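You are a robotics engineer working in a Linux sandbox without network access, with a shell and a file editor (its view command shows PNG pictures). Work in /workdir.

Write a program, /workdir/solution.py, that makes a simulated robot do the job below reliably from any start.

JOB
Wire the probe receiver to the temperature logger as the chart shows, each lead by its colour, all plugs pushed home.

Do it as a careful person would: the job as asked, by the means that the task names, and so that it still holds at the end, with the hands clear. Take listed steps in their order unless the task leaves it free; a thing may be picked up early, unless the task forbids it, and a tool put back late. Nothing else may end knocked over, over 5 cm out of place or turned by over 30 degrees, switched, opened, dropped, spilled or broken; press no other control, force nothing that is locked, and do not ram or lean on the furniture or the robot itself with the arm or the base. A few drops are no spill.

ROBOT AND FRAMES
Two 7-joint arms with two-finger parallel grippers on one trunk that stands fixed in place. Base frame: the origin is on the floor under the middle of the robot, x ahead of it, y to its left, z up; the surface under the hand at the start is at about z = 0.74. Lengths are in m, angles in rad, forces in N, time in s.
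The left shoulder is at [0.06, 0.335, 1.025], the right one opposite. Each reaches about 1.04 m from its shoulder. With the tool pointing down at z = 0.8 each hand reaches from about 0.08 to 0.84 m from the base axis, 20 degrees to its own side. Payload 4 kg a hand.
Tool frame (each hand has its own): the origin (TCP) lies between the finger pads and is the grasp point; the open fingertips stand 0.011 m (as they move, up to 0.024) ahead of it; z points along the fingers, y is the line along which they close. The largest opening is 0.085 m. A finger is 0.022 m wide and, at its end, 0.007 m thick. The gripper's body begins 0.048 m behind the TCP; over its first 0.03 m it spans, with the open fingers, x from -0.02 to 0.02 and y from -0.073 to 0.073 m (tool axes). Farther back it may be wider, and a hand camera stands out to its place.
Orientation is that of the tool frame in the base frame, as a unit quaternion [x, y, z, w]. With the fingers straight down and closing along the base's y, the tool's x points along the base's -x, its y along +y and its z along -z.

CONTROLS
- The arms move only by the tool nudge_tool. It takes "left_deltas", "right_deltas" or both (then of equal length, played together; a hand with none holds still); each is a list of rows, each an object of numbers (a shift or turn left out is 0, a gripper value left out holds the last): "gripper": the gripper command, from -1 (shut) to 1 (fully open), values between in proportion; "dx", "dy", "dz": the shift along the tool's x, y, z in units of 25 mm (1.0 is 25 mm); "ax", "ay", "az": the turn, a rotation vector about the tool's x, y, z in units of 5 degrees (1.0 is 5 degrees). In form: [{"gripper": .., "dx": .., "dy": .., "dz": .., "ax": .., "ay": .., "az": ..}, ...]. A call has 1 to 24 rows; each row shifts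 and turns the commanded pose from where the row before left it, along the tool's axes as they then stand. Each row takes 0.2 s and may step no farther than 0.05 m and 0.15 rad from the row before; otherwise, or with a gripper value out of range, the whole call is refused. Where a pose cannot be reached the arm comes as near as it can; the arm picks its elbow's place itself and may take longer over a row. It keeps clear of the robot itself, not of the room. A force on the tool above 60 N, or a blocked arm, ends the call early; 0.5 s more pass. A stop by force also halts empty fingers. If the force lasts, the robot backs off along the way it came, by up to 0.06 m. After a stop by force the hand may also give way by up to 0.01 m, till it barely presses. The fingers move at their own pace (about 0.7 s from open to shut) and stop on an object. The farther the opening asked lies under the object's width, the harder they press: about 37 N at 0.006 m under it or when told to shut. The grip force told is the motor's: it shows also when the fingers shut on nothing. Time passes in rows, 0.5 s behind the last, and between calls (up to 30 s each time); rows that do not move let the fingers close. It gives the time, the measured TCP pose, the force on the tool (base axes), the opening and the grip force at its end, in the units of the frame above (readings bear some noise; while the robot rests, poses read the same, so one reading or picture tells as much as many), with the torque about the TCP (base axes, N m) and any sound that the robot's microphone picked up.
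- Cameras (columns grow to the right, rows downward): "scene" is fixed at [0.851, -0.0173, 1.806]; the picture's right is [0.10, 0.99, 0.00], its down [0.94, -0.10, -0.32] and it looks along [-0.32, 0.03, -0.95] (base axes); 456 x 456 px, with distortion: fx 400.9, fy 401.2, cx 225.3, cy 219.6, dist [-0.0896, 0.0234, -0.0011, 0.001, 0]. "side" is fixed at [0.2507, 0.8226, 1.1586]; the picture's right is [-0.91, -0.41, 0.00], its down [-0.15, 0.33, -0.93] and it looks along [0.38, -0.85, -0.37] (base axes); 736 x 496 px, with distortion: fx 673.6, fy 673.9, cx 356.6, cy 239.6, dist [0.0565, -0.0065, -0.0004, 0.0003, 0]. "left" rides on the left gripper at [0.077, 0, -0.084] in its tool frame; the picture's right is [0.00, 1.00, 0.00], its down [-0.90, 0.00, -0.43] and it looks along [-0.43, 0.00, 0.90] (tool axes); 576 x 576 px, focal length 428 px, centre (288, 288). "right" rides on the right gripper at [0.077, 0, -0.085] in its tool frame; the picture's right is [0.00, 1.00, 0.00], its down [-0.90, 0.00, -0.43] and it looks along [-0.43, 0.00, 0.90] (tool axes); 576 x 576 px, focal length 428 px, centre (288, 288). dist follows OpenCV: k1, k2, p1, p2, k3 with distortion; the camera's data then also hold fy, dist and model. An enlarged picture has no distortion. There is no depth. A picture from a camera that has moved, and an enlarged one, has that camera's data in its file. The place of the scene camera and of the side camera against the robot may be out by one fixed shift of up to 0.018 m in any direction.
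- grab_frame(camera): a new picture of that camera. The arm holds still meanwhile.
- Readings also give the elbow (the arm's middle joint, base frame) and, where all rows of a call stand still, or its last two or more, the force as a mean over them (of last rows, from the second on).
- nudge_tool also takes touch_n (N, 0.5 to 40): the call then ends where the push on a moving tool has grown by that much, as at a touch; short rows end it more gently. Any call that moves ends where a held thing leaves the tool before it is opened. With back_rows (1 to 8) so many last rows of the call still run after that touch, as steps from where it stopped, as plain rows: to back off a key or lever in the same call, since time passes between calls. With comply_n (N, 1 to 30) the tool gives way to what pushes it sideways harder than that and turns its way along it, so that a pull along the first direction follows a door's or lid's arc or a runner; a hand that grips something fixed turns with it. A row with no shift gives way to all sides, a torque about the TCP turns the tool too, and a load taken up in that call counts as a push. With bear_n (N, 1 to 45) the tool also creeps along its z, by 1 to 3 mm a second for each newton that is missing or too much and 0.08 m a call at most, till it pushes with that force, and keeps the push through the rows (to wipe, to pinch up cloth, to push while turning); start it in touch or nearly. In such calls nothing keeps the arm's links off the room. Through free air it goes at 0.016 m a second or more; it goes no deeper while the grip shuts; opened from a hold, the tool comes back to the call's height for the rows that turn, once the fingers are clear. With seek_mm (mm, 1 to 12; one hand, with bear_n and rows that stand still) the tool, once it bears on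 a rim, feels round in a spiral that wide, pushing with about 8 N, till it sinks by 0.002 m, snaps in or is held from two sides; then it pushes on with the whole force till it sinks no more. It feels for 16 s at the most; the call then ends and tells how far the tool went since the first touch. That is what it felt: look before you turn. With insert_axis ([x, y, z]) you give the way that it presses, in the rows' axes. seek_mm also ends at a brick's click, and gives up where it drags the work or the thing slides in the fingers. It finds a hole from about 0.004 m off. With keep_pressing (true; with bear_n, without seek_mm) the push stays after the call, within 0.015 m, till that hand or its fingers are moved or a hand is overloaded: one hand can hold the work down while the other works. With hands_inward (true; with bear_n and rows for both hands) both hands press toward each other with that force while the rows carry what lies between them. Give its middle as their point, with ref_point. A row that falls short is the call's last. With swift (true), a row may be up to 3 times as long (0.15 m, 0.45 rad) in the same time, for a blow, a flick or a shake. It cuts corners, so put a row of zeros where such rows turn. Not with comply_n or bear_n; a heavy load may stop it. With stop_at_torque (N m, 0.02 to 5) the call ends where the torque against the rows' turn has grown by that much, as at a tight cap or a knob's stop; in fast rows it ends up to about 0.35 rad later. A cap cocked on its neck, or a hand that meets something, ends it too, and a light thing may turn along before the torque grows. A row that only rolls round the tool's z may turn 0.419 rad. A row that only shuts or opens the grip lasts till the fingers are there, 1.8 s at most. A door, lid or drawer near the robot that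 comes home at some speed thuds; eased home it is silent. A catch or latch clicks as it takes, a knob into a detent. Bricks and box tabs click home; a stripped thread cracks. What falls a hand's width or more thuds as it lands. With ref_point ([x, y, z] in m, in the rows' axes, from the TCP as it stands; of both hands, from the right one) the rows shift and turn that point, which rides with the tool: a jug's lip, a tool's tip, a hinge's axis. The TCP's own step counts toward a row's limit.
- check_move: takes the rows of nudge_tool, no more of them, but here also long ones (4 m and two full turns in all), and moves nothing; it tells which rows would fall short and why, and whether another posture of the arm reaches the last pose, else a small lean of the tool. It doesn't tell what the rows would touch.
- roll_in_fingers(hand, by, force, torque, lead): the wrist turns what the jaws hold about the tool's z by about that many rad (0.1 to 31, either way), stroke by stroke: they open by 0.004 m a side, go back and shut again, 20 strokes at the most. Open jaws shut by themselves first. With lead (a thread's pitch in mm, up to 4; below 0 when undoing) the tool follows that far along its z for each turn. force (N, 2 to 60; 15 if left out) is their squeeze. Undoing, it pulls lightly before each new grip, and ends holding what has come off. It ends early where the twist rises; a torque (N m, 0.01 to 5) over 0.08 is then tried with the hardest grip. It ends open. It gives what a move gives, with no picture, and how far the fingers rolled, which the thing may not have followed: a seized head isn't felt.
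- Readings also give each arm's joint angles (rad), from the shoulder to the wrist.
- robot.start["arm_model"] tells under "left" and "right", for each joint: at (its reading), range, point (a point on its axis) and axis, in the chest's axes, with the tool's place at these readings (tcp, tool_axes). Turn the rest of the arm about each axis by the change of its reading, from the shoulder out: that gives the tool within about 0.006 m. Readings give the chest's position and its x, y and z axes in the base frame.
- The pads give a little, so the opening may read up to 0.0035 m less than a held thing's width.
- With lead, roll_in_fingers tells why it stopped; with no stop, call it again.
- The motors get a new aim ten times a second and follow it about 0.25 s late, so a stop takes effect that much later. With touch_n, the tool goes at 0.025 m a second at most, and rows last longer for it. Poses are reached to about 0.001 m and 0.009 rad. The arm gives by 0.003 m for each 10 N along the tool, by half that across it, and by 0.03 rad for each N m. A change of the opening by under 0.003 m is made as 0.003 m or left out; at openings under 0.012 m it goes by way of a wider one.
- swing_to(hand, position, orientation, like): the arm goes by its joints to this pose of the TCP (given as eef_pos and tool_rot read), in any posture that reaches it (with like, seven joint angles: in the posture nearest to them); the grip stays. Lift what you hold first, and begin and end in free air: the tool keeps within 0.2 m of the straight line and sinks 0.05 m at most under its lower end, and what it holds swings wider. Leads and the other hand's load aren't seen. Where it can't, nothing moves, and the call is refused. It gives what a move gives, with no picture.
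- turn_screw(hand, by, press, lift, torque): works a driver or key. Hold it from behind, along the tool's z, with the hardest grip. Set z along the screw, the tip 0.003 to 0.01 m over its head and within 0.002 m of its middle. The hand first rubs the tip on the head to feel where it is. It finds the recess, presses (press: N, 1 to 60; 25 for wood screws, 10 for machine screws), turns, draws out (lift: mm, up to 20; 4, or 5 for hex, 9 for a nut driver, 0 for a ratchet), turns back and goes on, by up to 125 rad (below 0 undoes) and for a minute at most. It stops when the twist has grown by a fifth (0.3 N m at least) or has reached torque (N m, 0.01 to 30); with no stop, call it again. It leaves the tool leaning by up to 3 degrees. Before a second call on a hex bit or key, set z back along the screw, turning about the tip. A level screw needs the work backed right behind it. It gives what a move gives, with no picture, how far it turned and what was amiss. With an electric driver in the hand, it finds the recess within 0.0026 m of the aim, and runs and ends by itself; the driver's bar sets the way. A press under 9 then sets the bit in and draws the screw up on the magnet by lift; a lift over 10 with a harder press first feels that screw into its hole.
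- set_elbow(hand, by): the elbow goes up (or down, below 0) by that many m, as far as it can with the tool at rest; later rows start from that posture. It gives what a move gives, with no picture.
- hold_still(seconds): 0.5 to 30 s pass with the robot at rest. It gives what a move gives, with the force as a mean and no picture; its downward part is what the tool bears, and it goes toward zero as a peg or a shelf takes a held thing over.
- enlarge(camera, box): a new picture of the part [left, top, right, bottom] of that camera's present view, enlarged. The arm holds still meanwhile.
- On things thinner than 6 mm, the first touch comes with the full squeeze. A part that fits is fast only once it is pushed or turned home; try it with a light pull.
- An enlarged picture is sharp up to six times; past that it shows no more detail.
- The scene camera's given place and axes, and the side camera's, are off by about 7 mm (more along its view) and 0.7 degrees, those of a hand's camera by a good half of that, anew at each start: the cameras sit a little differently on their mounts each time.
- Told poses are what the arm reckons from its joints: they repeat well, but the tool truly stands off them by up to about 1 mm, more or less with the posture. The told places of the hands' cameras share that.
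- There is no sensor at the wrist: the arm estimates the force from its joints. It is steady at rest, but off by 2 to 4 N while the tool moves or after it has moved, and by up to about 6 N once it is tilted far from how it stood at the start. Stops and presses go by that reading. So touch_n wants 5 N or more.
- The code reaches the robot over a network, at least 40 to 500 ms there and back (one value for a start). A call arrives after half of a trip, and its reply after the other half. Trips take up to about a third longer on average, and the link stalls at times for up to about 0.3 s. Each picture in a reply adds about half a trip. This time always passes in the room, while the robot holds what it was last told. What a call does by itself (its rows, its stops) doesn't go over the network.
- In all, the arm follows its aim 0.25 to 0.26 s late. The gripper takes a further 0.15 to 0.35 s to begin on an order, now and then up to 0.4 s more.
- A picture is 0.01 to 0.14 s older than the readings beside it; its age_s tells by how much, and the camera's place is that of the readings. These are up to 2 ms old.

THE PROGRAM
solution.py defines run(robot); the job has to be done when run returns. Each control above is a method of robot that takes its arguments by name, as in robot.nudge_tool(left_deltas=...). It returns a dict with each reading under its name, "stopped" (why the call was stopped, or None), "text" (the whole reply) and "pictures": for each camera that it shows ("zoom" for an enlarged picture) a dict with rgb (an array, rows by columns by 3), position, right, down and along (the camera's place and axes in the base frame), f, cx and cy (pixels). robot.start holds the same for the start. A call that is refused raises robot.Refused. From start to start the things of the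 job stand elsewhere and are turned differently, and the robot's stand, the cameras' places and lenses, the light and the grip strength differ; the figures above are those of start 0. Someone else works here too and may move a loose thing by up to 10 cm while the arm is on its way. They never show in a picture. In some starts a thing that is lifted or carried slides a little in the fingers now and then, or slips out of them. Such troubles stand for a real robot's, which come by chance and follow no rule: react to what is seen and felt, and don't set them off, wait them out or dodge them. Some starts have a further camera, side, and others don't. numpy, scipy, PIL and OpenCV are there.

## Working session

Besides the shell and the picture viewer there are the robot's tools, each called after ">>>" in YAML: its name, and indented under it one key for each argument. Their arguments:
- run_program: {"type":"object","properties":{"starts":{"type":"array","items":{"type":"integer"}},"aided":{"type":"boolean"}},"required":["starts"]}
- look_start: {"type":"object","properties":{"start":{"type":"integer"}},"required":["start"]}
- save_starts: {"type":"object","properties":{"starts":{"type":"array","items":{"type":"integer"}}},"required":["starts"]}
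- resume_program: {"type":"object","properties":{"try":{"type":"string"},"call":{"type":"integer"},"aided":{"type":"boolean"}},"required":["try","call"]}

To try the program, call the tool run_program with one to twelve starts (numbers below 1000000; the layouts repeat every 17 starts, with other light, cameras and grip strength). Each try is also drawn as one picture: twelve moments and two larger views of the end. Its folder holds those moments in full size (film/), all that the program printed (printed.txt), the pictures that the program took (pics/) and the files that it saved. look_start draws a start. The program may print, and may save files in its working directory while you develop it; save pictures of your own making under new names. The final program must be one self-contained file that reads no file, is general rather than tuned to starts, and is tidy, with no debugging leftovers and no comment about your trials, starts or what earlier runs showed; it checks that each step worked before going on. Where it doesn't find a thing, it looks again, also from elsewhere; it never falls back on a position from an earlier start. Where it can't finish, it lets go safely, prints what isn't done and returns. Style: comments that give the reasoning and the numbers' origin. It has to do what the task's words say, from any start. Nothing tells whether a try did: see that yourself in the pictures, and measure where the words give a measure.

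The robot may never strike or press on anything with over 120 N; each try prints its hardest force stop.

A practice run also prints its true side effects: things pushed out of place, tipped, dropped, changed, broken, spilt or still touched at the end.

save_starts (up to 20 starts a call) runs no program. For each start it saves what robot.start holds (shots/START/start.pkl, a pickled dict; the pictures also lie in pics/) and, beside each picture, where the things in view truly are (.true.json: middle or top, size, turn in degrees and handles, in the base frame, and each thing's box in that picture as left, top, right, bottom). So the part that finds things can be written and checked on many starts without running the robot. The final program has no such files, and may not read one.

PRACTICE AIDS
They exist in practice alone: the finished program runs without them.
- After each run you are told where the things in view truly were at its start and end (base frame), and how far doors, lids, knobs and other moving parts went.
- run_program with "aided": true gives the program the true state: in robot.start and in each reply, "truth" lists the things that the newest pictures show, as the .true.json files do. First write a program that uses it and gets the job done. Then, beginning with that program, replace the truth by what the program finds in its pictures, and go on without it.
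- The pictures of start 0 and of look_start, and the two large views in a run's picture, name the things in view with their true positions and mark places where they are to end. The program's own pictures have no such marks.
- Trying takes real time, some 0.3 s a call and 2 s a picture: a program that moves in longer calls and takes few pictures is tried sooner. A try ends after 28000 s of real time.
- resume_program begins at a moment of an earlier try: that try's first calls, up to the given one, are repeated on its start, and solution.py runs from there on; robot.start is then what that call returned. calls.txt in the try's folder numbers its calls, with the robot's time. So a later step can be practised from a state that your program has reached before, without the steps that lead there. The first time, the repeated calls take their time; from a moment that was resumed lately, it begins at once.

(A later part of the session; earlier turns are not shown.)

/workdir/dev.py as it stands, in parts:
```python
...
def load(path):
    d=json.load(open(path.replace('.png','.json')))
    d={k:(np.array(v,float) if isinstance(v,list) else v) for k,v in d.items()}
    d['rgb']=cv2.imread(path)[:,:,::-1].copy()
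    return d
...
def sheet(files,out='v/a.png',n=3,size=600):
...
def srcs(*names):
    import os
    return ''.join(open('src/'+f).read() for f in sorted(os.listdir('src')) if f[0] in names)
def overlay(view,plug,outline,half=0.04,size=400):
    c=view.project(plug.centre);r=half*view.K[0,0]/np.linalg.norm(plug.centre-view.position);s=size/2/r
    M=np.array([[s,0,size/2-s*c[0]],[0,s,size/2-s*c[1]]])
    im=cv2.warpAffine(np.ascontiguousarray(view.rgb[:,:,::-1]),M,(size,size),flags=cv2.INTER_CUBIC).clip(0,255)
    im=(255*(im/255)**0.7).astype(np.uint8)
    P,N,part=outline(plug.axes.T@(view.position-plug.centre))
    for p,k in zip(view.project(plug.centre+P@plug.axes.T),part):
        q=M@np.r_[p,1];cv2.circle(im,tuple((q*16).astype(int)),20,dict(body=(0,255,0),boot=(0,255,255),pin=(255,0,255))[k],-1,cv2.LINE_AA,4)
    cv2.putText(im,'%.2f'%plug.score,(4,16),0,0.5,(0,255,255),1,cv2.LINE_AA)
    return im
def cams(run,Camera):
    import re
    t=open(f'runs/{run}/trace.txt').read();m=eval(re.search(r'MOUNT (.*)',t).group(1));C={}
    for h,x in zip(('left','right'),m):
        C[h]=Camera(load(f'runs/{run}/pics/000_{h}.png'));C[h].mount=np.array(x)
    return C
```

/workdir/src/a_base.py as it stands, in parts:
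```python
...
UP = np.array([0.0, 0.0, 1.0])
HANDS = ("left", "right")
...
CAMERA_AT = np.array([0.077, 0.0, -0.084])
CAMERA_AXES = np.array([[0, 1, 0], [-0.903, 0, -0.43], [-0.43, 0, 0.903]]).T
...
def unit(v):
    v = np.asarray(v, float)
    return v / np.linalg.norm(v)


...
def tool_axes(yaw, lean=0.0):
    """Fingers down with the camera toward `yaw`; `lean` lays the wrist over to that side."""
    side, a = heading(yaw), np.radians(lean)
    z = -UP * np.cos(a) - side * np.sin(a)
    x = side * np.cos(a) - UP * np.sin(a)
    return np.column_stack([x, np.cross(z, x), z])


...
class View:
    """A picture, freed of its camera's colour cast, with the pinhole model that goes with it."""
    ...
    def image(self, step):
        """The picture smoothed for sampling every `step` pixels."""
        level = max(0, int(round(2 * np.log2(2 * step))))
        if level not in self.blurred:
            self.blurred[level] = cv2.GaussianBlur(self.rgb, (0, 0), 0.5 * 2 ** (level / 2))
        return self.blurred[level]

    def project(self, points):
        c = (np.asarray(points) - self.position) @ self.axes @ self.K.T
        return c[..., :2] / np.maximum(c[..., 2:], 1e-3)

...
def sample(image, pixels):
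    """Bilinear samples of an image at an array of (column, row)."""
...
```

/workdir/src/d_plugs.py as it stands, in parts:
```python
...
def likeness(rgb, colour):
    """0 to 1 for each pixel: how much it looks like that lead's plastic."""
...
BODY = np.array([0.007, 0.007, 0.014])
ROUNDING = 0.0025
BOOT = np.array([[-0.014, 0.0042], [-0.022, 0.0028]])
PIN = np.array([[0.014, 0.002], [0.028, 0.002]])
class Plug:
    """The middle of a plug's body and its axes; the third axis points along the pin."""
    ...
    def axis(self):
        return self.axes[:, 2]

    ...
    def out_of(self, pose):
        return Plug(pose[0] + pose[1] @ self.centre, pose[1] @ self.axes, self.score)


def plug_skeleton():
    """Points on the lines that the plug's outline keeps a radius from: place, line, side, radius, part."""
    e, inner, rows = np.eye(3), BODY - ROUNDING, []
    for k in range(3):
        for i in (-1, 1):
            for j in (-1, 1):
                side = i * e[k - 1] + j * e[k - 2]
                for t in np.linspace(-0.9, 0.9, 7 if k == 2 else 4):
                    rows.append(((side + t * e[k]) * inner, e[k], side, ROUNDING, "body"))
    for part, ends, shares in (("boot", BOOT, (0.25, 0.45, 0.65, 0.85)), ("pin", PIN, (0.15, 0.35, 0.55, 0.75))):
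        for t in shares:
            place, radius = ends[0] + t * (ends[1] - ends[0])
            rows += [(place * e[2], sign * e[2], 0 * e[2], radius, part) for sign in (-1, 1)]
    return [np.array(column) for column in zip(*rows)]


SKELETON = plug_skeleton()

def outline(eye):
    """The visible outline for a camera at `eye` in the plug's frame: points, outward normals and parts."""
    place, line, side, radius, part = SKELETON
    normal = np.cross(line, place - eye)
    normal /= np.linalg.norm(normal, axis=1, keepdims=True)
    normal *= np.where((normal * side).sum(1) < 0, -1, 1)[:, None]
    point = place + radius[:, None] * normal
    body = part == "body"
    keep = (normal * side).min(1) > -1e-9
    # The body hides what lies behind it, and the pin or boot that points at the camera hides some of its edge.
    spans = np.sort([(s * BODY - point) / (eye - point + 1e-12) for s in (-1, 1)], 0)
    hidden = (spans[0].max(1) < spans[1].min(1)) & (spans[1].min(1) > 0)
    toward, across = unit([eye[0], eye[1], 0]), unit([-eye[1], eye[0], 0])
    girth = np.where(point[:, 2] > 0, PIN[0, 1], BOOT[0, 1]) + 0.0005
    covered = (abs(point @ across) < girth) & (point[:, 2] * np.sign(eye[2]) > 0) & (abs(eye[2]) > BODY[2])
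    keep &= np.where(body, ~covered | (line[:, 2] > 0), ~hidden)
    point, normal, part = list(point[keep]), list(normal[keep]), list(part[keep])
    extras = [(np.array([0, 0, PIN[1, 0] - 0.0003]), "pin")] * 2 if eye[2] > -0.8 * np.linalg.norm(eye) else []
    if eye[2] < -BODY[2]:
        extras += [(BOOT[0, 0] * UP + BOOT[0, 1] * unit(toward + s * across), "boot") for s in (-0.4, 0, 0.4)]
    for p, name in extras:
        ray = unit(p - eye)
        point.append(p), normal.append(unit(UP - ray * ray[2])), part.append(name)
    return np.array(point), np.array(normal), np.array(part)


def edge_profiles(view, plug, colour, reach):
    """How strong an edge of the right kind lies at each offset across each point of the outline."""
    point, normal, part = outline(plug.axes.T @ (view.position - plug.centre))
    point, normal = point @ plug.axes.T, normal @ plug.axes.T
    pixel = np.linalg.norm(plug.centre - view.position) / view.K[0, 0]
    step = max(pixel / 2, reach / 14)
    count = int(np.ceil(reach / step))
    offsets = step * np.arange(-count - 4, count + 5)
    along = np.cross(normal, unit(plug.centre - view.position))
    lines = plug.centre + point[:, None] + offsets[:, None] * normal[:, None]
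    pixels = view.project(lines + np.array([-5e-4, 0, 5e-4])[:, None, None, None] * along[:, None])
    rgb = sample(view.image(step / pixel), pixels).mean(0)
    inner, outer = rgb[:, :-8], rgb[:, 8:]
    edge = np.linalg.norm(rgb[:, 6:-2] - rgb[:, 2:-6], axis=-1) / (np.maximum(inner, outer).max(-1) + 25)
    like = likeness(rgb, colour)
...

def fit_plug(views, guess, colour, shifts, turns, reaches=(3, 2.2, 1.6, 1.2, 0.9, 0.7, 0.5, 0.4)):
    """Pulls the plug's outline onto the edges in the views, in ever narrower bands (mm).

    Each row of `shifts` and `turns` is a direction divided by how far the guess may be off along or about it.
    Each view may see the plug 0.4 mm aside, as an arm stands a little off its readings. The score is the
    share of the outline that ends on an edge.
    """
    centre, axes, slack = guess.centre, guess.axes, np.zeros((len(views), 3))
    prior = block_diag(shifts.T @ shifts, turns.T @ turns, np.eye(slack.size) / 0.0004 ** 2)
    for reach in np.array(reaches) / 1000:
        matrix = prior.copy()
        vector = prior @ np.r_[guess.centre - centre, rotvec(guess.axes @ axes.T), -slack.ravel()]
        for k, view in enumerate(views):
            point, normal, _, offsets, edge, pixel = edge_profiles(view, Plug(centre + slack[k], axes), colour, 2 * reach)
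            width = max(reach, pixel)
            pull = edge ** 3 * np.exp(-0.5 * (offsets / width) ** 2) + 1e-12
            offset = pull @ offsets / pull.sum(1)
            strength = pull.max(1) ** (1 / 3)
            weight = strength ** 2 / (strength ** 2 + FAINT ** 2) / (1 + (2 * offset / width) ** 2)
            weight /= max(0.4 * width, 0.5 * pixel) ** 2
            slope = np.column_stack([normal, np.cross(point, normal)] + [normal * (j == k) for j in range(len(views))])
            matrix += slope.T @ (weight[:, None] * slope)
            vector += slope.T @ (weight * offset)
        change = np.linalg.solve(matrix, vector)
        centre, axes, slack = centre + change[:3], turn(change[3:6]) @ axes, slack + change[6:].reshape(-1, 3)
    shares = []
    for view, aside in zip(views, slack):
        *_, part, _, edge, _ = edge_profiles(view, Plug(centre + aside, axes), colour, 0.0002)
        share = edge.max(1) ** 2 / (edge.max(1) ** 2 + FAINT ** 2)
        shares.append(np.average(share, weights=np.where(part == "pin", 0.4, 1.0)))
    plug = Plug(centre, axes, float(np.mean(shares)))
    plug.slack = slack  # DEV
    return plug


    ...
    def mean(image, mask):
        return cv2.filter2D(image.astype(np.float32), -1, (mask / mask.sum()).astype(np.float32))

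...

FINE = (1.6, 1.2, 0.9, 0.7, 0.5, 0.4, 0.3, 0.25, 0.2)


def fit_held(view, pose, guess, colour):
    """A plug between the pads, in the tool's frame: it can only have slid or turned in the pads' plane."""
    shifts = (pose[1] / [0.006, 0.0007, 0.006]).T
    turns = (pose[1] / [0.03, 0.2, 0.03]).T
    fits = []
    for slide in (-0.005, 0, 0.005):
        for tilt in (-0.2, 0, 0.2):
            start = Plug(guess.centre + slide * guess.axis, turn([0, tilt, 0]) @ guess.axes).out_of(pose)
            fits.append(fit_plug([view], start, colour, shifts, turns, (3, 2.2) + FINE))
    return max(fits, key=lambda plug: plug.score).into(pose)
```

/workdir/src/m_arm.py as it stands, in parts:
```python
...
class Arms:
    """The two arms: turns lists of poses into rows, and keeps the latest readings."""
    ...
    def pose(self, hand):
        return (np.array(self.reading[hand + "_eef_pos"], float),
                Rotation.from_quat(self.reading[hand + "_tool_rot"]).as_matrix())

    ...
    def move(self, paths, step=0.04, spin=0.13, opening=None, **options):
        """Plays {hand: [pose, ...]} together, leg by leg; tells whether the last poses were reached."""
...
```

View /workdir/v/a.png

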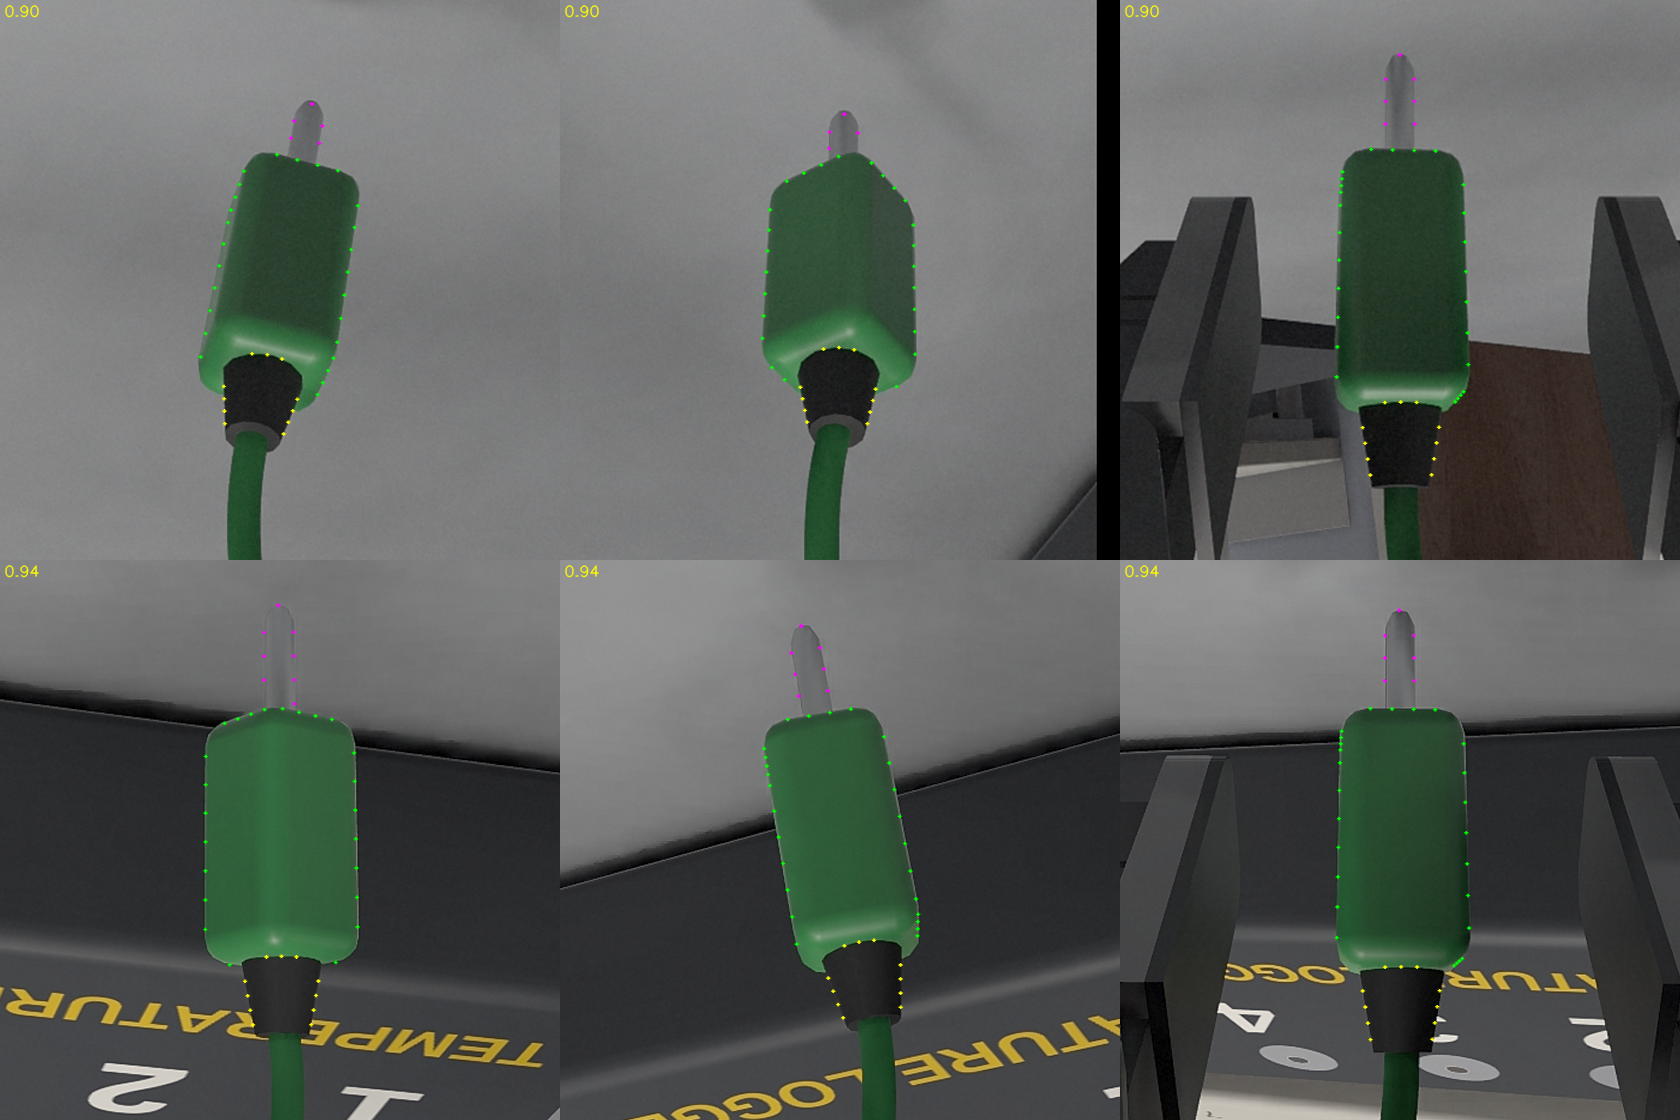

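```bash
cd /workdir && python - <<'EOF'
s=open('src/d_plugs.py').read()
a=s.index('def outline');b=s.index('def fit_plug')
s=s[:a]+'''def outline(eye):
    """The visible outline for a camera at `eye` in the plug's frame: points, outward normals and parts."""
    place, line, side, radius, part = SKELETON
    normal = np.cross(line, place - eye)
    normal /= np.linalg.norm(normal, axis=1, keepdims=True)
    normal *= np.where((normal * side).sum(1) < 0, -1, 1)[:, None]
    keep = (normal * side).min(1) > -1e-9
    point, normal, part = (place + radius[:, None] * normal)[keep], normal[keep], part[keep]
    # The body's round corners, the pin's tip, and the boot's foot where it shows against the body.
    toward, across = unit([eye[0], eye[1], 0]), unit([-eye[1], eye[0], 0])
    lengthwise = np.cross(unit(eye), across)
    angles = np.radians([30, 60, 120, 150, 210, 240, 300, 330])[:, None]
    fan = np.cos(angles) * across + np.sin(angles) * lengthwise
    extras = [(np.sign(n) * (BODY - ROUNDING) + ROUNDING * n, n, "body") for n in fan]
    extras += [(PIN[1, 0] * UP + 0.0005 * lengthwise, lengthwise, "pin")] * 2
    if eye[2] < -BODY[2]:
        extras += [(BOOT[0, 0] * UP + BOOT[0, 1] * unit(toward + s * across), lengthwise, "boot") for s in (-0.4, 0, 0.4)]
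    point, normal, part = (np.concatenate([old, new]) for old, new in zip((point, normal, part), zip(*extras)))
    # The body hides what lies behind it, and the pin or boot that points at the camera hides some of its edge.
    spans = np.sort([(s * (BODY - 1e-4) - point) / (eye - point + 1e-12) for s in (-1, 1)], 0)
    hidden = (spans[0].max(1) < spans[1].min(1)) & (spans[1].min(1) > 0)
    girth = np.where(point[:, 2] > 0, PIN[0, 1], BOOT[0, 1]) + 0.0003
    covered = (abs(point @ across) < girth) & (point[:, 2] * np.sign(eye[2]) > 0) & (abs(eye[2]) > BODY[2])
    keep = np.where(part == "body", ~covered, ~hidden)
    return point[keep], normal[keep], part[keep]


def edge_profiles(view, plug, colour, reach):
    """How strong an edge of the right kind lies at each offset across each point of the outline."""
    point, normal, part = outline(plug.axes.T @ (view.position - plug.centre))
    point, normal = point @ plug.axes.T, normal @ plug.axes.T
    pixel = np.linalg.norm(plug.centre - view.position) / view.K[0, 0]
    step = max(pixel / 2, reach / 14)
    # The colours on the two sides are taken 0.7 mm off, clear of the sheen on the round edges.
    count, off = int(np.ceil(reach / step)), max(4, int(0.0007 / step))
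    offsets = step * np.arange(-count - off, count + off + 1)
    along = np.cross(normal, unit(plug.centre - view.position))
    lines = plug.centre + point[:, None] + offsets[:, None] * normal[:, None]
    pixels = view.project(lines + np.array([-3e-4, 0, 3e-4])[:, None, None, None] * along[:, None])
    rgb = sample(view.image(step / pixel), pixels).mean(0)
    like = likeness(rgb, colour)

    def at(values, shift):
        return values[:, off + shift:off + shift + 2 * count + 1]

    inner, outer = at(rgb, -off).max(-1), at(rgb, off).max(-1)
    edge = np.linalg.norm(at(rgb, 2) - at(rgb, -2), axis=-1) / (np.maximum(inner, outer) + 25)
    fits = at(like, -off) * (1 if colour == "white" else 1 - 0.9 * at(like, off))
    black = np.clip(2.6 - 3 * inner / (outer + 1), 0, 1)
    edge *= np.select([part[:, None] == "body", part[:, None] == "boot"], [fits, black], 1.0)
    inside = ((pixels[1, :, count + off] > 2) & (pixels[1, :, count + off] < view.size - 3)).all(1)
    return point, normal, part, offsets[off:-off], edge * inside[:, None], pixel


'''+s[b:]
open('src/d_plugs.py','w').write(s)
EOF
sed -i 's/w=e\*\*4;/w=e**4+1e-20;/' t5.py; python t5.py | tail -8
sed -i 's/^ROUNDING = .*/ROUNDING = 0.003/; s/^BOOT = .*/BOOT = np.array([[-0.014, 0.0045], [-0.022, 0.003]])/; s/^PIN = .*/PIN = np.array([[0.014, 0.00175], [0.028, 0.00175]])/' src/d_plugs.py
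cat > t6.py <<'EOF'
from dev import *
exec(srcs('a','b','d'))
C=cams('012_start0',Camera);p='runs/012_start0/pics/%03d_zoom.png'
def toolpose(pic):
    R=np.column_stack([pic[k] for k in ('right','down','along')])@CAMERA_AXES.T
    u,_,vt=np.linalg.svd(R);R=u@vt
    return pic['position']-R@CAMERA_AT,R
ims=[]
a=np.radians(40)
for h,ks in (('left',(58,61,86,92)),('right',(79,82,87,96))):
  for k in ks:
    pic=load(p%k);v=View(pic,C[h]);pose=toolpose(pic)
    r=fit_held(v,pose,Plug.along([0.0024,0,0.0169],[np.sin(a),0,np.cos(a)],np.array([0,1.,0])),'green')
    w=r.out_of(pose)
    print(h,k,r.centre*1000,np.degrees(np.arctan2(r.axis[0],r.axis[2])).round(1),r.tip*1000,w.centre,w.axis,round(r.score,2))
    ims.append(overlay(v,w,outline,0.032,480))
sheet(ims,n=4,size=480)
EOF
python t6.py
```

```text
[ 6.958  13.9849  2.9326  4.445   3.0271  1.7671 27.8558] rms 0.1254540397302929 0.04329161607382355 [(array([ 0.3962, -0.0091,  0.79  ]), array([ 0.086 , -0.1193, -0.9891]), 55, 0.93), (array([ 0.4239, -0.0032,  0.7924]), array([-0.252 , -0.089 , -0.9636]), 73, 0.96)]
[ 6.9477 13.9567  2.937   4.4412  3.0165  1.7631 27.7941] rms 0.12467533007254686 0.04012106822534673 [(array([ 0.3963, -0.0088,  0.7901]), array([ 0.0862, -0.1185, -0.9892]), 55, 0.93), (array([ 0.4236, -0.0032,  0.7926]), array([-0.2534, -0.0889, -0.9633]), 74, 0.96)]
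[ 6.9395 13.9352  2.9363  4.4371  3.0105  1.7595 27.7371] rms 0.12458421622440208 0.041308834994679675 [(array([ 0.3963, -0.0086,  0.7903]), array([ 0.0863, -0.1179, -0.9893]), 55, 0.93), (array([ 0.4233, -0.0032,  0.7927]), array([-0.2541, -0.0889, -0.9631]), 74, 0.96)]
[array([[ 0.1617, -0.0388, -0.3606],
       [-0.3368, -0.2091,  0.0516],
       [ 0.1751,  0.2482,  0.3091]]), array([[ 0.0483,  0.0786,  0.2124],
       [ 0.1266,  0.0893,  0.1619],
       [-0.1751, -0.168 , -0.3743]])]
left 58 [ 4.9054 -2.5033 13.923 ] 38.6 [22.3782 -2.6169 35.8019] [ 0.3974 -0.0083  0.7908] [ 0.0727 -0.1432 -0.987 ] 0.97
left 61 [ 4.2685 -0.392  14.5893] 40.2 [22.3553 -0.195  35.9629] [ 0.3988 -0.0089  0.7909] [ 0.0969 -0.1243 -0.9875] 0.78
left 86 [ 2.7586 -0.3017 16.8447] 44.4 [22.3569 -0.4622 36.8417] [ 0.6597 -0.1617  0.89  ] [-0.0038 -0.0066 -1.    ] 0.87
left 92 [ 1.7162 -0.3243 16.3503] 42.6 [20.6568 -0.2582 36.9718] [ 0.6595 -0.1672  0.7948] [ 0.0008 -0.0713 -0.9975] 0.85
right 79 [ 1.6186 -0.8381 17.5905] 41.3 [20.0843 -1.0732 38.6373] [ 0.4236 -0.0032  0.7921] [-0.2553 -0.0898 -0.9627] 0.98
right 82 [ 0.7694  0.0304 19.3155] 46.6 [21.1147 -0.0753 38.5524] [ 0.4252 -0.0027  0.7909] [-0.3406 -0.0627 -0.9381] 0.87
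right 87 [ 1.3891  0.0153 17.9501] 41.2 [19.8267  0.0113 39.0227] [ 0.5663 -0.1339  0.8892] [ 0.0635  0.0078 -0.9979] 0.81
right 96 [ 1.8049  0.0813 13.9998] 42.9 [20.8629 -0.5071 34.5046] [ 0.5653 -0.1352  0.7954] [ 0.1012 -0.0091 -0.9948] 0.76
```

View /workdir/v/a.png

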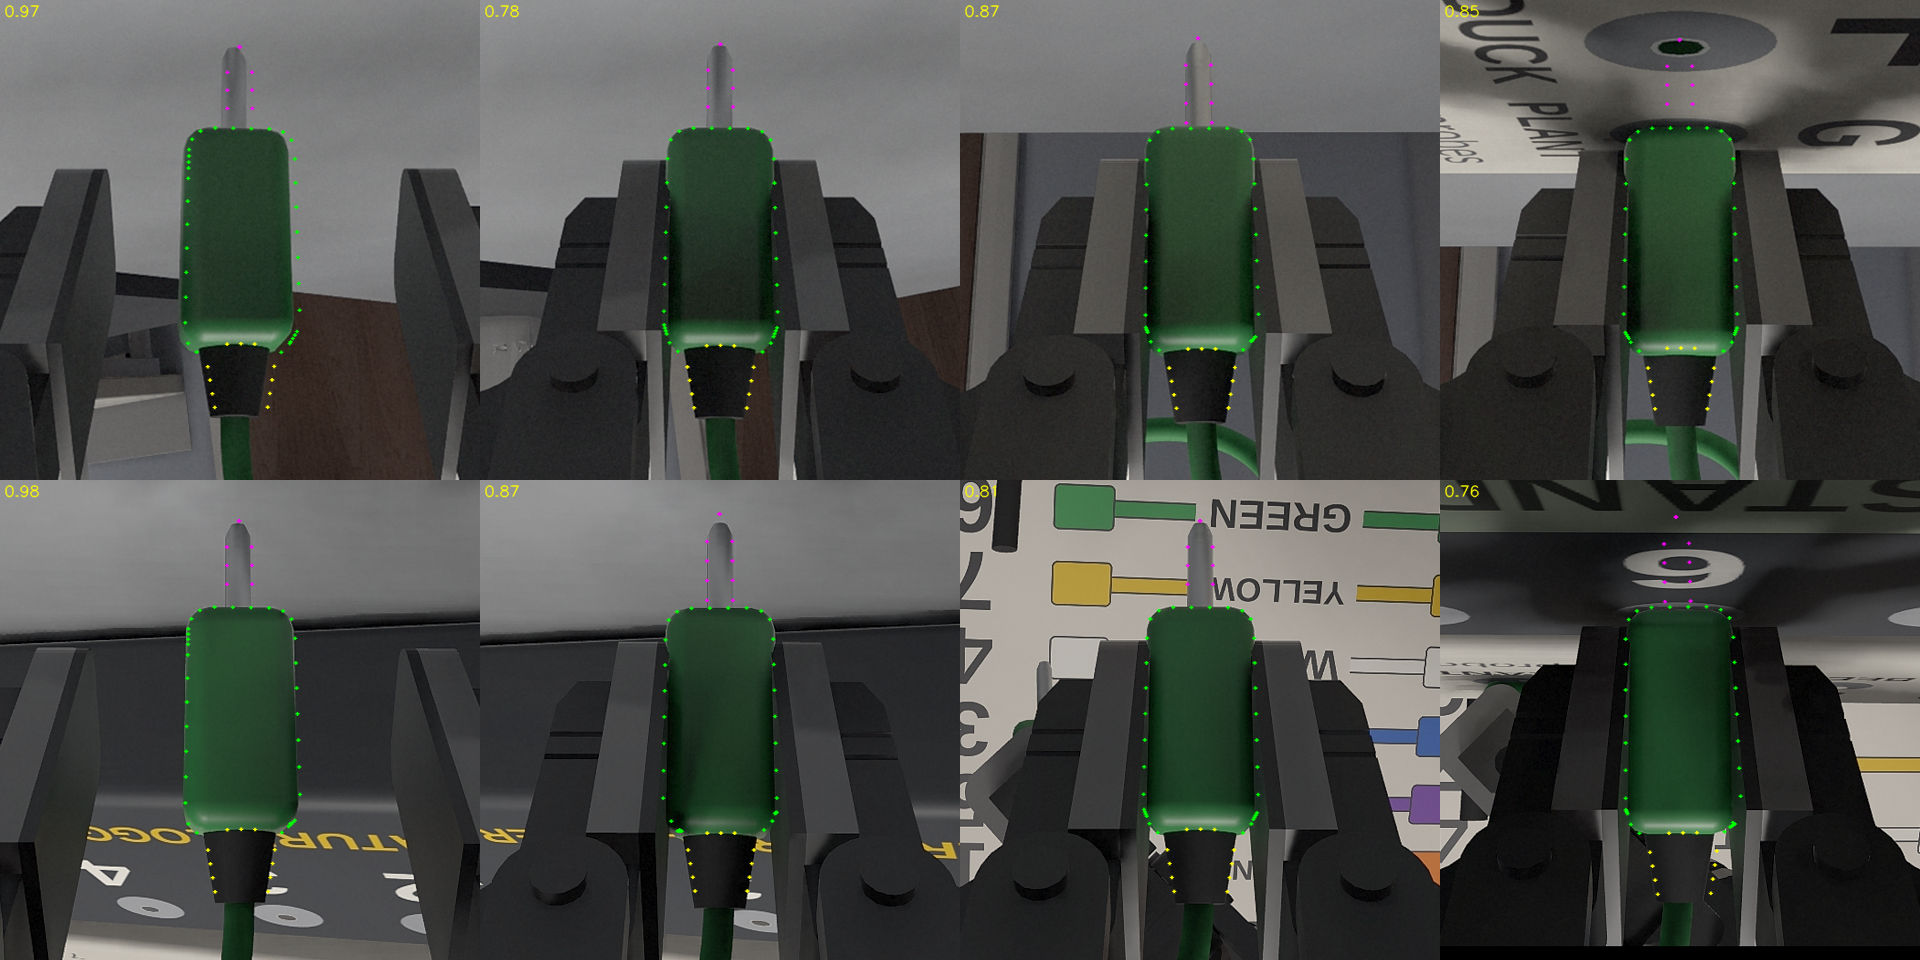

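```bash
cd /workdir && python - <<'EOF'
s=open('src/d_plugs.py').read()
s=s.replace('''                for t in np.linspace(-0.9, 0.9, 7 if k == 2 else 4):
                    rows.append(((side + t * e[k]) * inner, e[k], side, ROUNDING, "body"))''','''                part, count = ("side", 7) if k == 2 else ("end", 4)
                rows += [((side + t * e[k]) * inner, e[k], side, ROUNDING, part) for t in np.linspace(-0.9, 0.9, count)]''')
s=s.replace('''ROUNDING * n, n, "body") for n in fan]''','''ROUNDING * n, n, "end") for n in fan]''')
s=s.replace('''extras += [(PIN[1, 0] * UP + 0.0005 * lengthwise, lengthwise, "pin")] * 2''','''extras += [((PIN[1, 0] - 0.0002) * UP + 0.0005 * lengthwise, lengthwise, "tip")]''')
s=s.replace('''    keep = np.where(part == "body", ~covered, ~hidden)
''','''    # An end's edge that is seen nearly along its length tells nothing.
    keep = np.where(np.isin(part, ("side", "end")), ~covered, ~hidden) & ((part != "end") | (abs(normal[:, 2]) > 0.25))
''')
s=s.replace('''    edge *= np.select([part[:, None] == "body", part[:, None] == "boot"], [fits, black], 1.0)''','''    edge *= np.select([np.isin(part, ("side", "end"))[:, None], part[:, None] == "boot"], [fits, black], 1.0)''')
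s=s.replace('''def fit_plug(views, guess, colour, shifts, turns, reaches=(3, 2.2, 1.6, 1.2, 0.9, 0.7, 0.5, 0.4)):''','''COARSE, FINE = (3, 2.2, 1.6, 1.2, 0.9, 0.7, 0.5, 0.4), (1.6, 1.2, 0.9, 0.7, 0.5, 0.4, 0.3, 0.25, 0.2)
FREE = dict(side=1, end=1, boot=1, pin=0.4, tip=2)
GRIPPED = dict(FREE, side=0, tip=4)
SEATED = dict(FREE, pin=0, tip=0)


def fit_plug(views, guess, colour, shifts, turns, reaches=COARSE, parts=FREE):''')
s=s.replace('''np.eye(slack.size) / 0.0004 ** 2)''','''np.eye(slack.size) / (0.0004 if views[1:] else 1e-6) ** 2)''')
s=s.replace('''point, normal, _, offsets, edge, pixel = edge_profiles''','''point, normal, part, offsets, edge, pixel = edge_profiles''')
s=s.replace('''            weight /= max(0.4 * width, 0.5 * pixel) ** 2''','''            weight *= np.array([parts[name] for name in part]) / max(0.4 * width, 0.5 * pixel) ** 2''')
s=s.replace('''weights=np.where(part == "pin", 0.4, 1.0)''','''weights=[parts[name] for name in part]''')
s=s.replace('''FINE = (1.6, 1.2, 0.9, 0.7, 0.5, 0.4, 0.3, 0.25, 0.2)


def fit_held''','''def fit_held''')
s=s.replace('''shifts, turns, (3, 2.2) + FINE))''','''shifts, turns, (3, 2.2) + FINE, GRIPPED))''')
open('src/d_plugs.py','w').write(s)
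EOF
sed -i "s/dict(body=(0,255,0),/dict(side=(0,255,0),end=(255,255,0),tip=(0,0,255),/" dev.py
sed -i 's/^exec(srcs(.a.,.b.,.d.))/exec(srcs("a","b","d").replace("    return max(fits, key=lambda plug: plug.score).into(pose)","    print([(round(float(np.degrees(np.arctan2(*f.into(pose).axis[::2]))),1),round(f.score,2)) for f in fits])\\n    return max(fits, key=lambda plug: plug.score).into(pose)"))/' t6.py; python t6.py
```

```text
[(13.5, 0.42), (13.5, 0.42), (38.9, 0.97), (38.8, 0.97), (38.8, 0.97), (61.9, 0.64), (38.5, 0.92), (60.9, 0.59), (38.9, 0.97)]
left 58 [ 5.0874 -3.2985 13.6287] 38.9 [22.6742 -3.3536 35.4163] [ 0.3969 -0.0076  0.7908] [ 0.0771 -0.1397 -0.9872] 0.97
[(13.7, 0.42), (39.9, 0.92), (39.9, 0.92), (40.1, 0.92), (40.0, 0.92), (39.9, 0.92), (40.1, 0.92), (40.0, 0.92), (39.8, 0.92)]
left 61 [ 4.5351 -0.5161 14.2435] 39.9 [22.4894 -0.3355 35.7286] [ 0.3989 -0.0084  0.791 ] [ 0.0933 -0.1294 -0.9872] 0.92
[(13.5, 0.39), (34.1, 0.72), (42.3, 0.84), (42.3, 0.84), (42.3, 0.84), (42.3, 0.84), (42.2, 0.84), (42.3, 0.84), (68.3, 0.62)]
left 86 [ 3.7479 -0.5158 15.447 ] 42.3 [22.5787 -0.4947 36.169 ] [ 0.6595 -0.1601  0.8903] [ 0.0027 -0.0443 -0.999 ] 0.84
[(38.8, 0.76), (40.2, 0.81), (41.6, 0.88), (40.4, 0.82), (40.4, 0.82), (40.4, 0.82), (41.9, 0.88), (42.3, 0.87), (61.7, 0.73)]
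left 92 [ 2.7587 -0.4936 14.8415] 41.9 [21.4671 -0.4821 35.6742] [ 0.6593 -0.1654  0.795 ] [-0.0012 -0.0824 -0.9966] 0.88
[(23.9, 0.53), (40.7, 0.98), (40.7, 0.98), (40.7, 0.98), (40.7, 0.98), (40.7, 0.98), (40.7, 0.98), (40.7, 0.98), (40.8, 0.98)]
right 79 [ 1.6357 -1.0796 17.5058] 40.8 [19.9132 -1.3149 38.716 ] [ 0.4235 -0.0034  0.7922] [-0.2469 -0.092  -0.9647] 0.98
[(22.1, 0.53), (40.2, 0.89), (40.2, 0.89), (40.2, 0.89), (40.2, 0.89), (40.2, 0.89), (40.3, 0.89), (40.1, 0.89), (63.1, 0.74)]
right 82 [ 2.0313 -0.0968 16.984 ] 40.3 [20.1586 -0.074  38.3242] [ 0.4231 -0.0022  0.7924] [-0.2378 -0.085  -0.9676] 0.89
[(26.8, 0.61), (40.3, 0.93), (40.3, 0.93), (40.3, 0.93), (40.3, 0.93), (40.3, 0.93), (40.3, 0.92), (40.3, 0.92), (40.3, 0.93)]
right 87 [ 1.9769 -0.0331 17.0761] 40.3 [20.0897 -0.0019 38.4285] [ 0.5652 -0.1341  0.8894] [ 0.0786  0.0107 -0.9969] 0.93
[(18.5, 0.47), (18.6, 0.51), (30.3, 0.56), (20.6, 0.37), (30.3, 0.59), (72.4, 0.73), (47.9, 0.41), (43.4, 0.7), (61.8, 0.67)]
right 96 [ 0.6139  0.0042 16.1103] 72.4 [27.3026 -0.5753 24.5588] [ 0.5676 -0.135   0.7949] [-0.3993 -0.0616 -0.9148] 0.73
```

View /workdir/v/a.png

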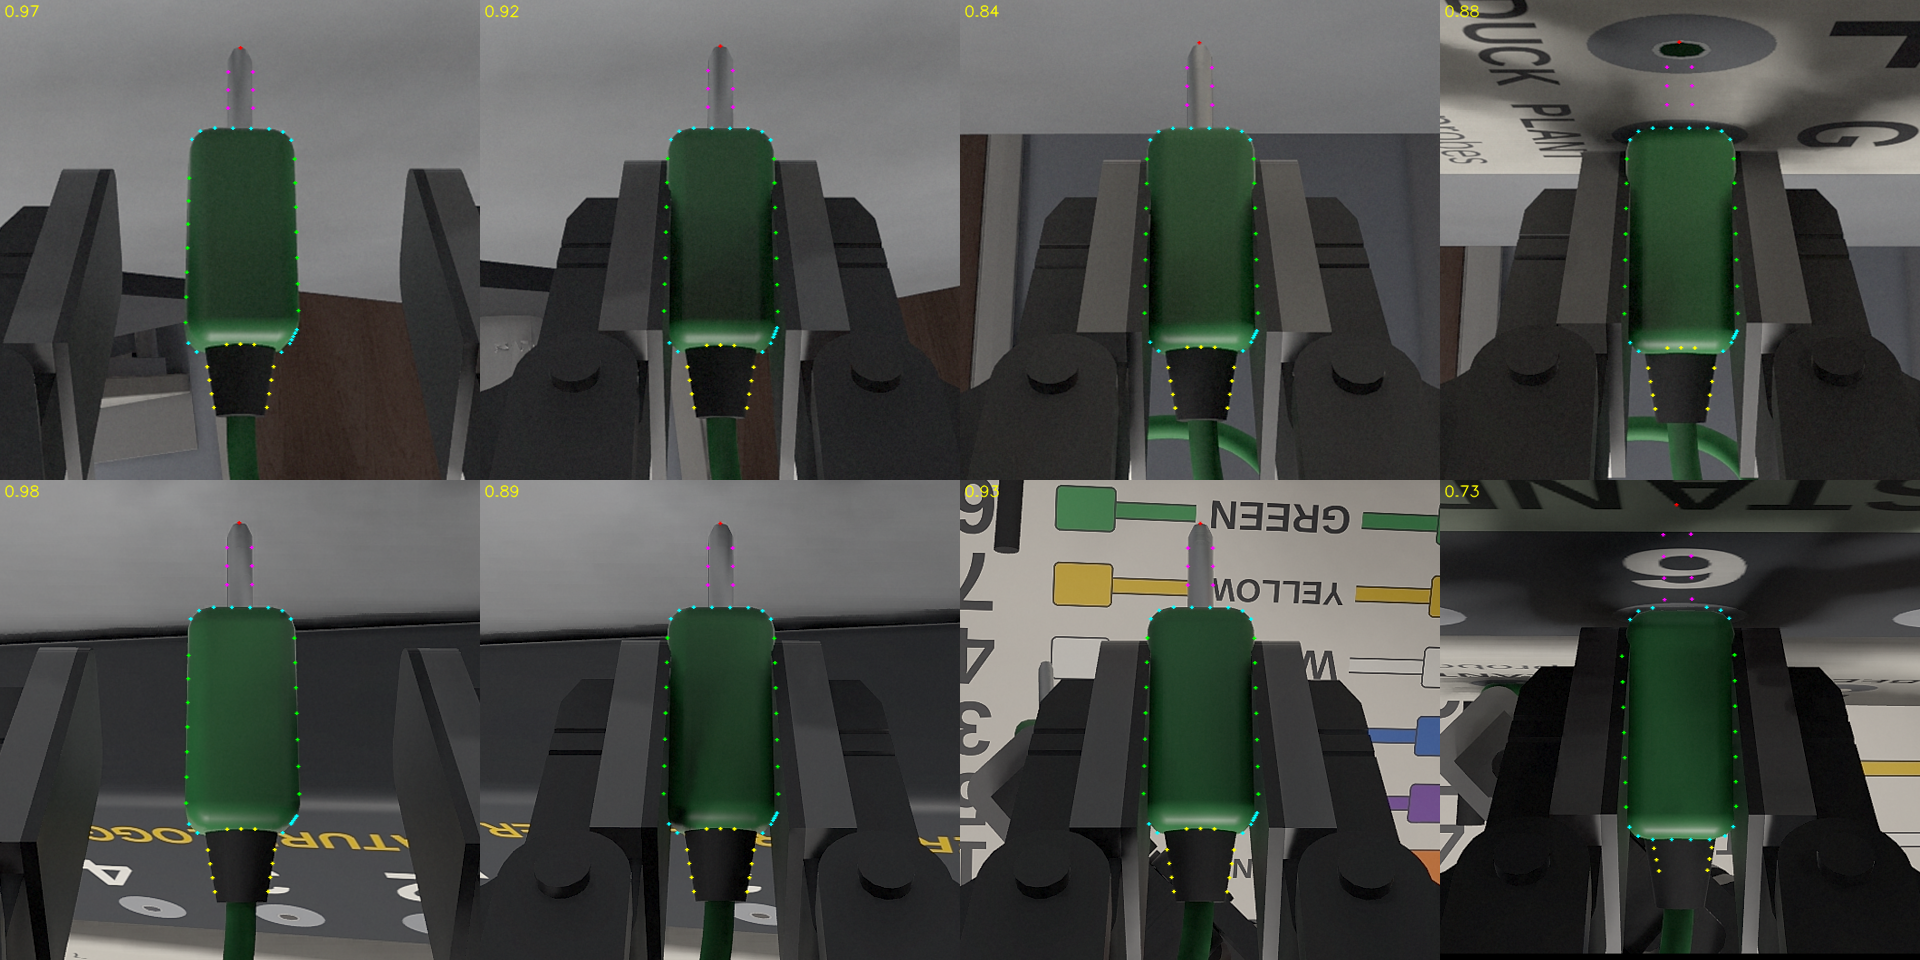

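```bash
cd /workdir && sed -n 86,94p runs/012_start0/calls.txt | cut -c1-200; cat src/a_base.py src/b_sockets.py src/d_plugs.py src/m_arm.py > solution.py; cat >> solution.py <<'EOF'
class R0:
    pass
def run(robot):
    A=Arms.__new__(Arms);A.robot=robot;A.reading=robot.start;A.aim={h:A.pose(h) for h in HANDS}
    robot.grab_frame(camera='left')
    p,R=A.aim['left']
    for k in range(1,11):
        A.move({'left':[(p+0.003*k*UP,R)]},step=0.001)
        A.aim['left']=(p+0.003*k*UP,R)
        if k in (4,10): robot.grab_frame(camera='left');robot.grab_frame(camera='right')
    p,R=A.aim['right']
    A.move({'right':[(p+0.03*UP,R)]},step=0.01)
    A.move({'right':[(np.array([0.45,-0.1,0.85]),tool_axes(170,20))],'left':[(np.array([0.52,0.02,0.88]),tool_axes(90,40))]},step=0.02)
    robot.grab_frame(camera='scene')
    A.move({'right':[(np.array([0.45,-0.12,0.785]),tool_axes(170,20))],'left':[(np.array([0.50,0.02,0.88]),tool_axes(90,40))]},step=0.02)
    A.move({'right':[(np.array([0.50,-0.12,0.785]),tool_axes(170,20))]},step=0.004,touch_n=25)
    robot.grab_frame(camera='scene');robot.grab_frame(camera='right')
EOF
```

```text
86 161.6 s grab_frame
87 164.7 s nudge_tool
88 164.8 s enlarge
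89 166.0 s nudge_tool
90 167.7 s nudge_tool
91 169.1 s nudge_tool
92 172.7 s nudge_tool
93 176.9 s nudge_tool
94 178.5 s nudge_tool
```

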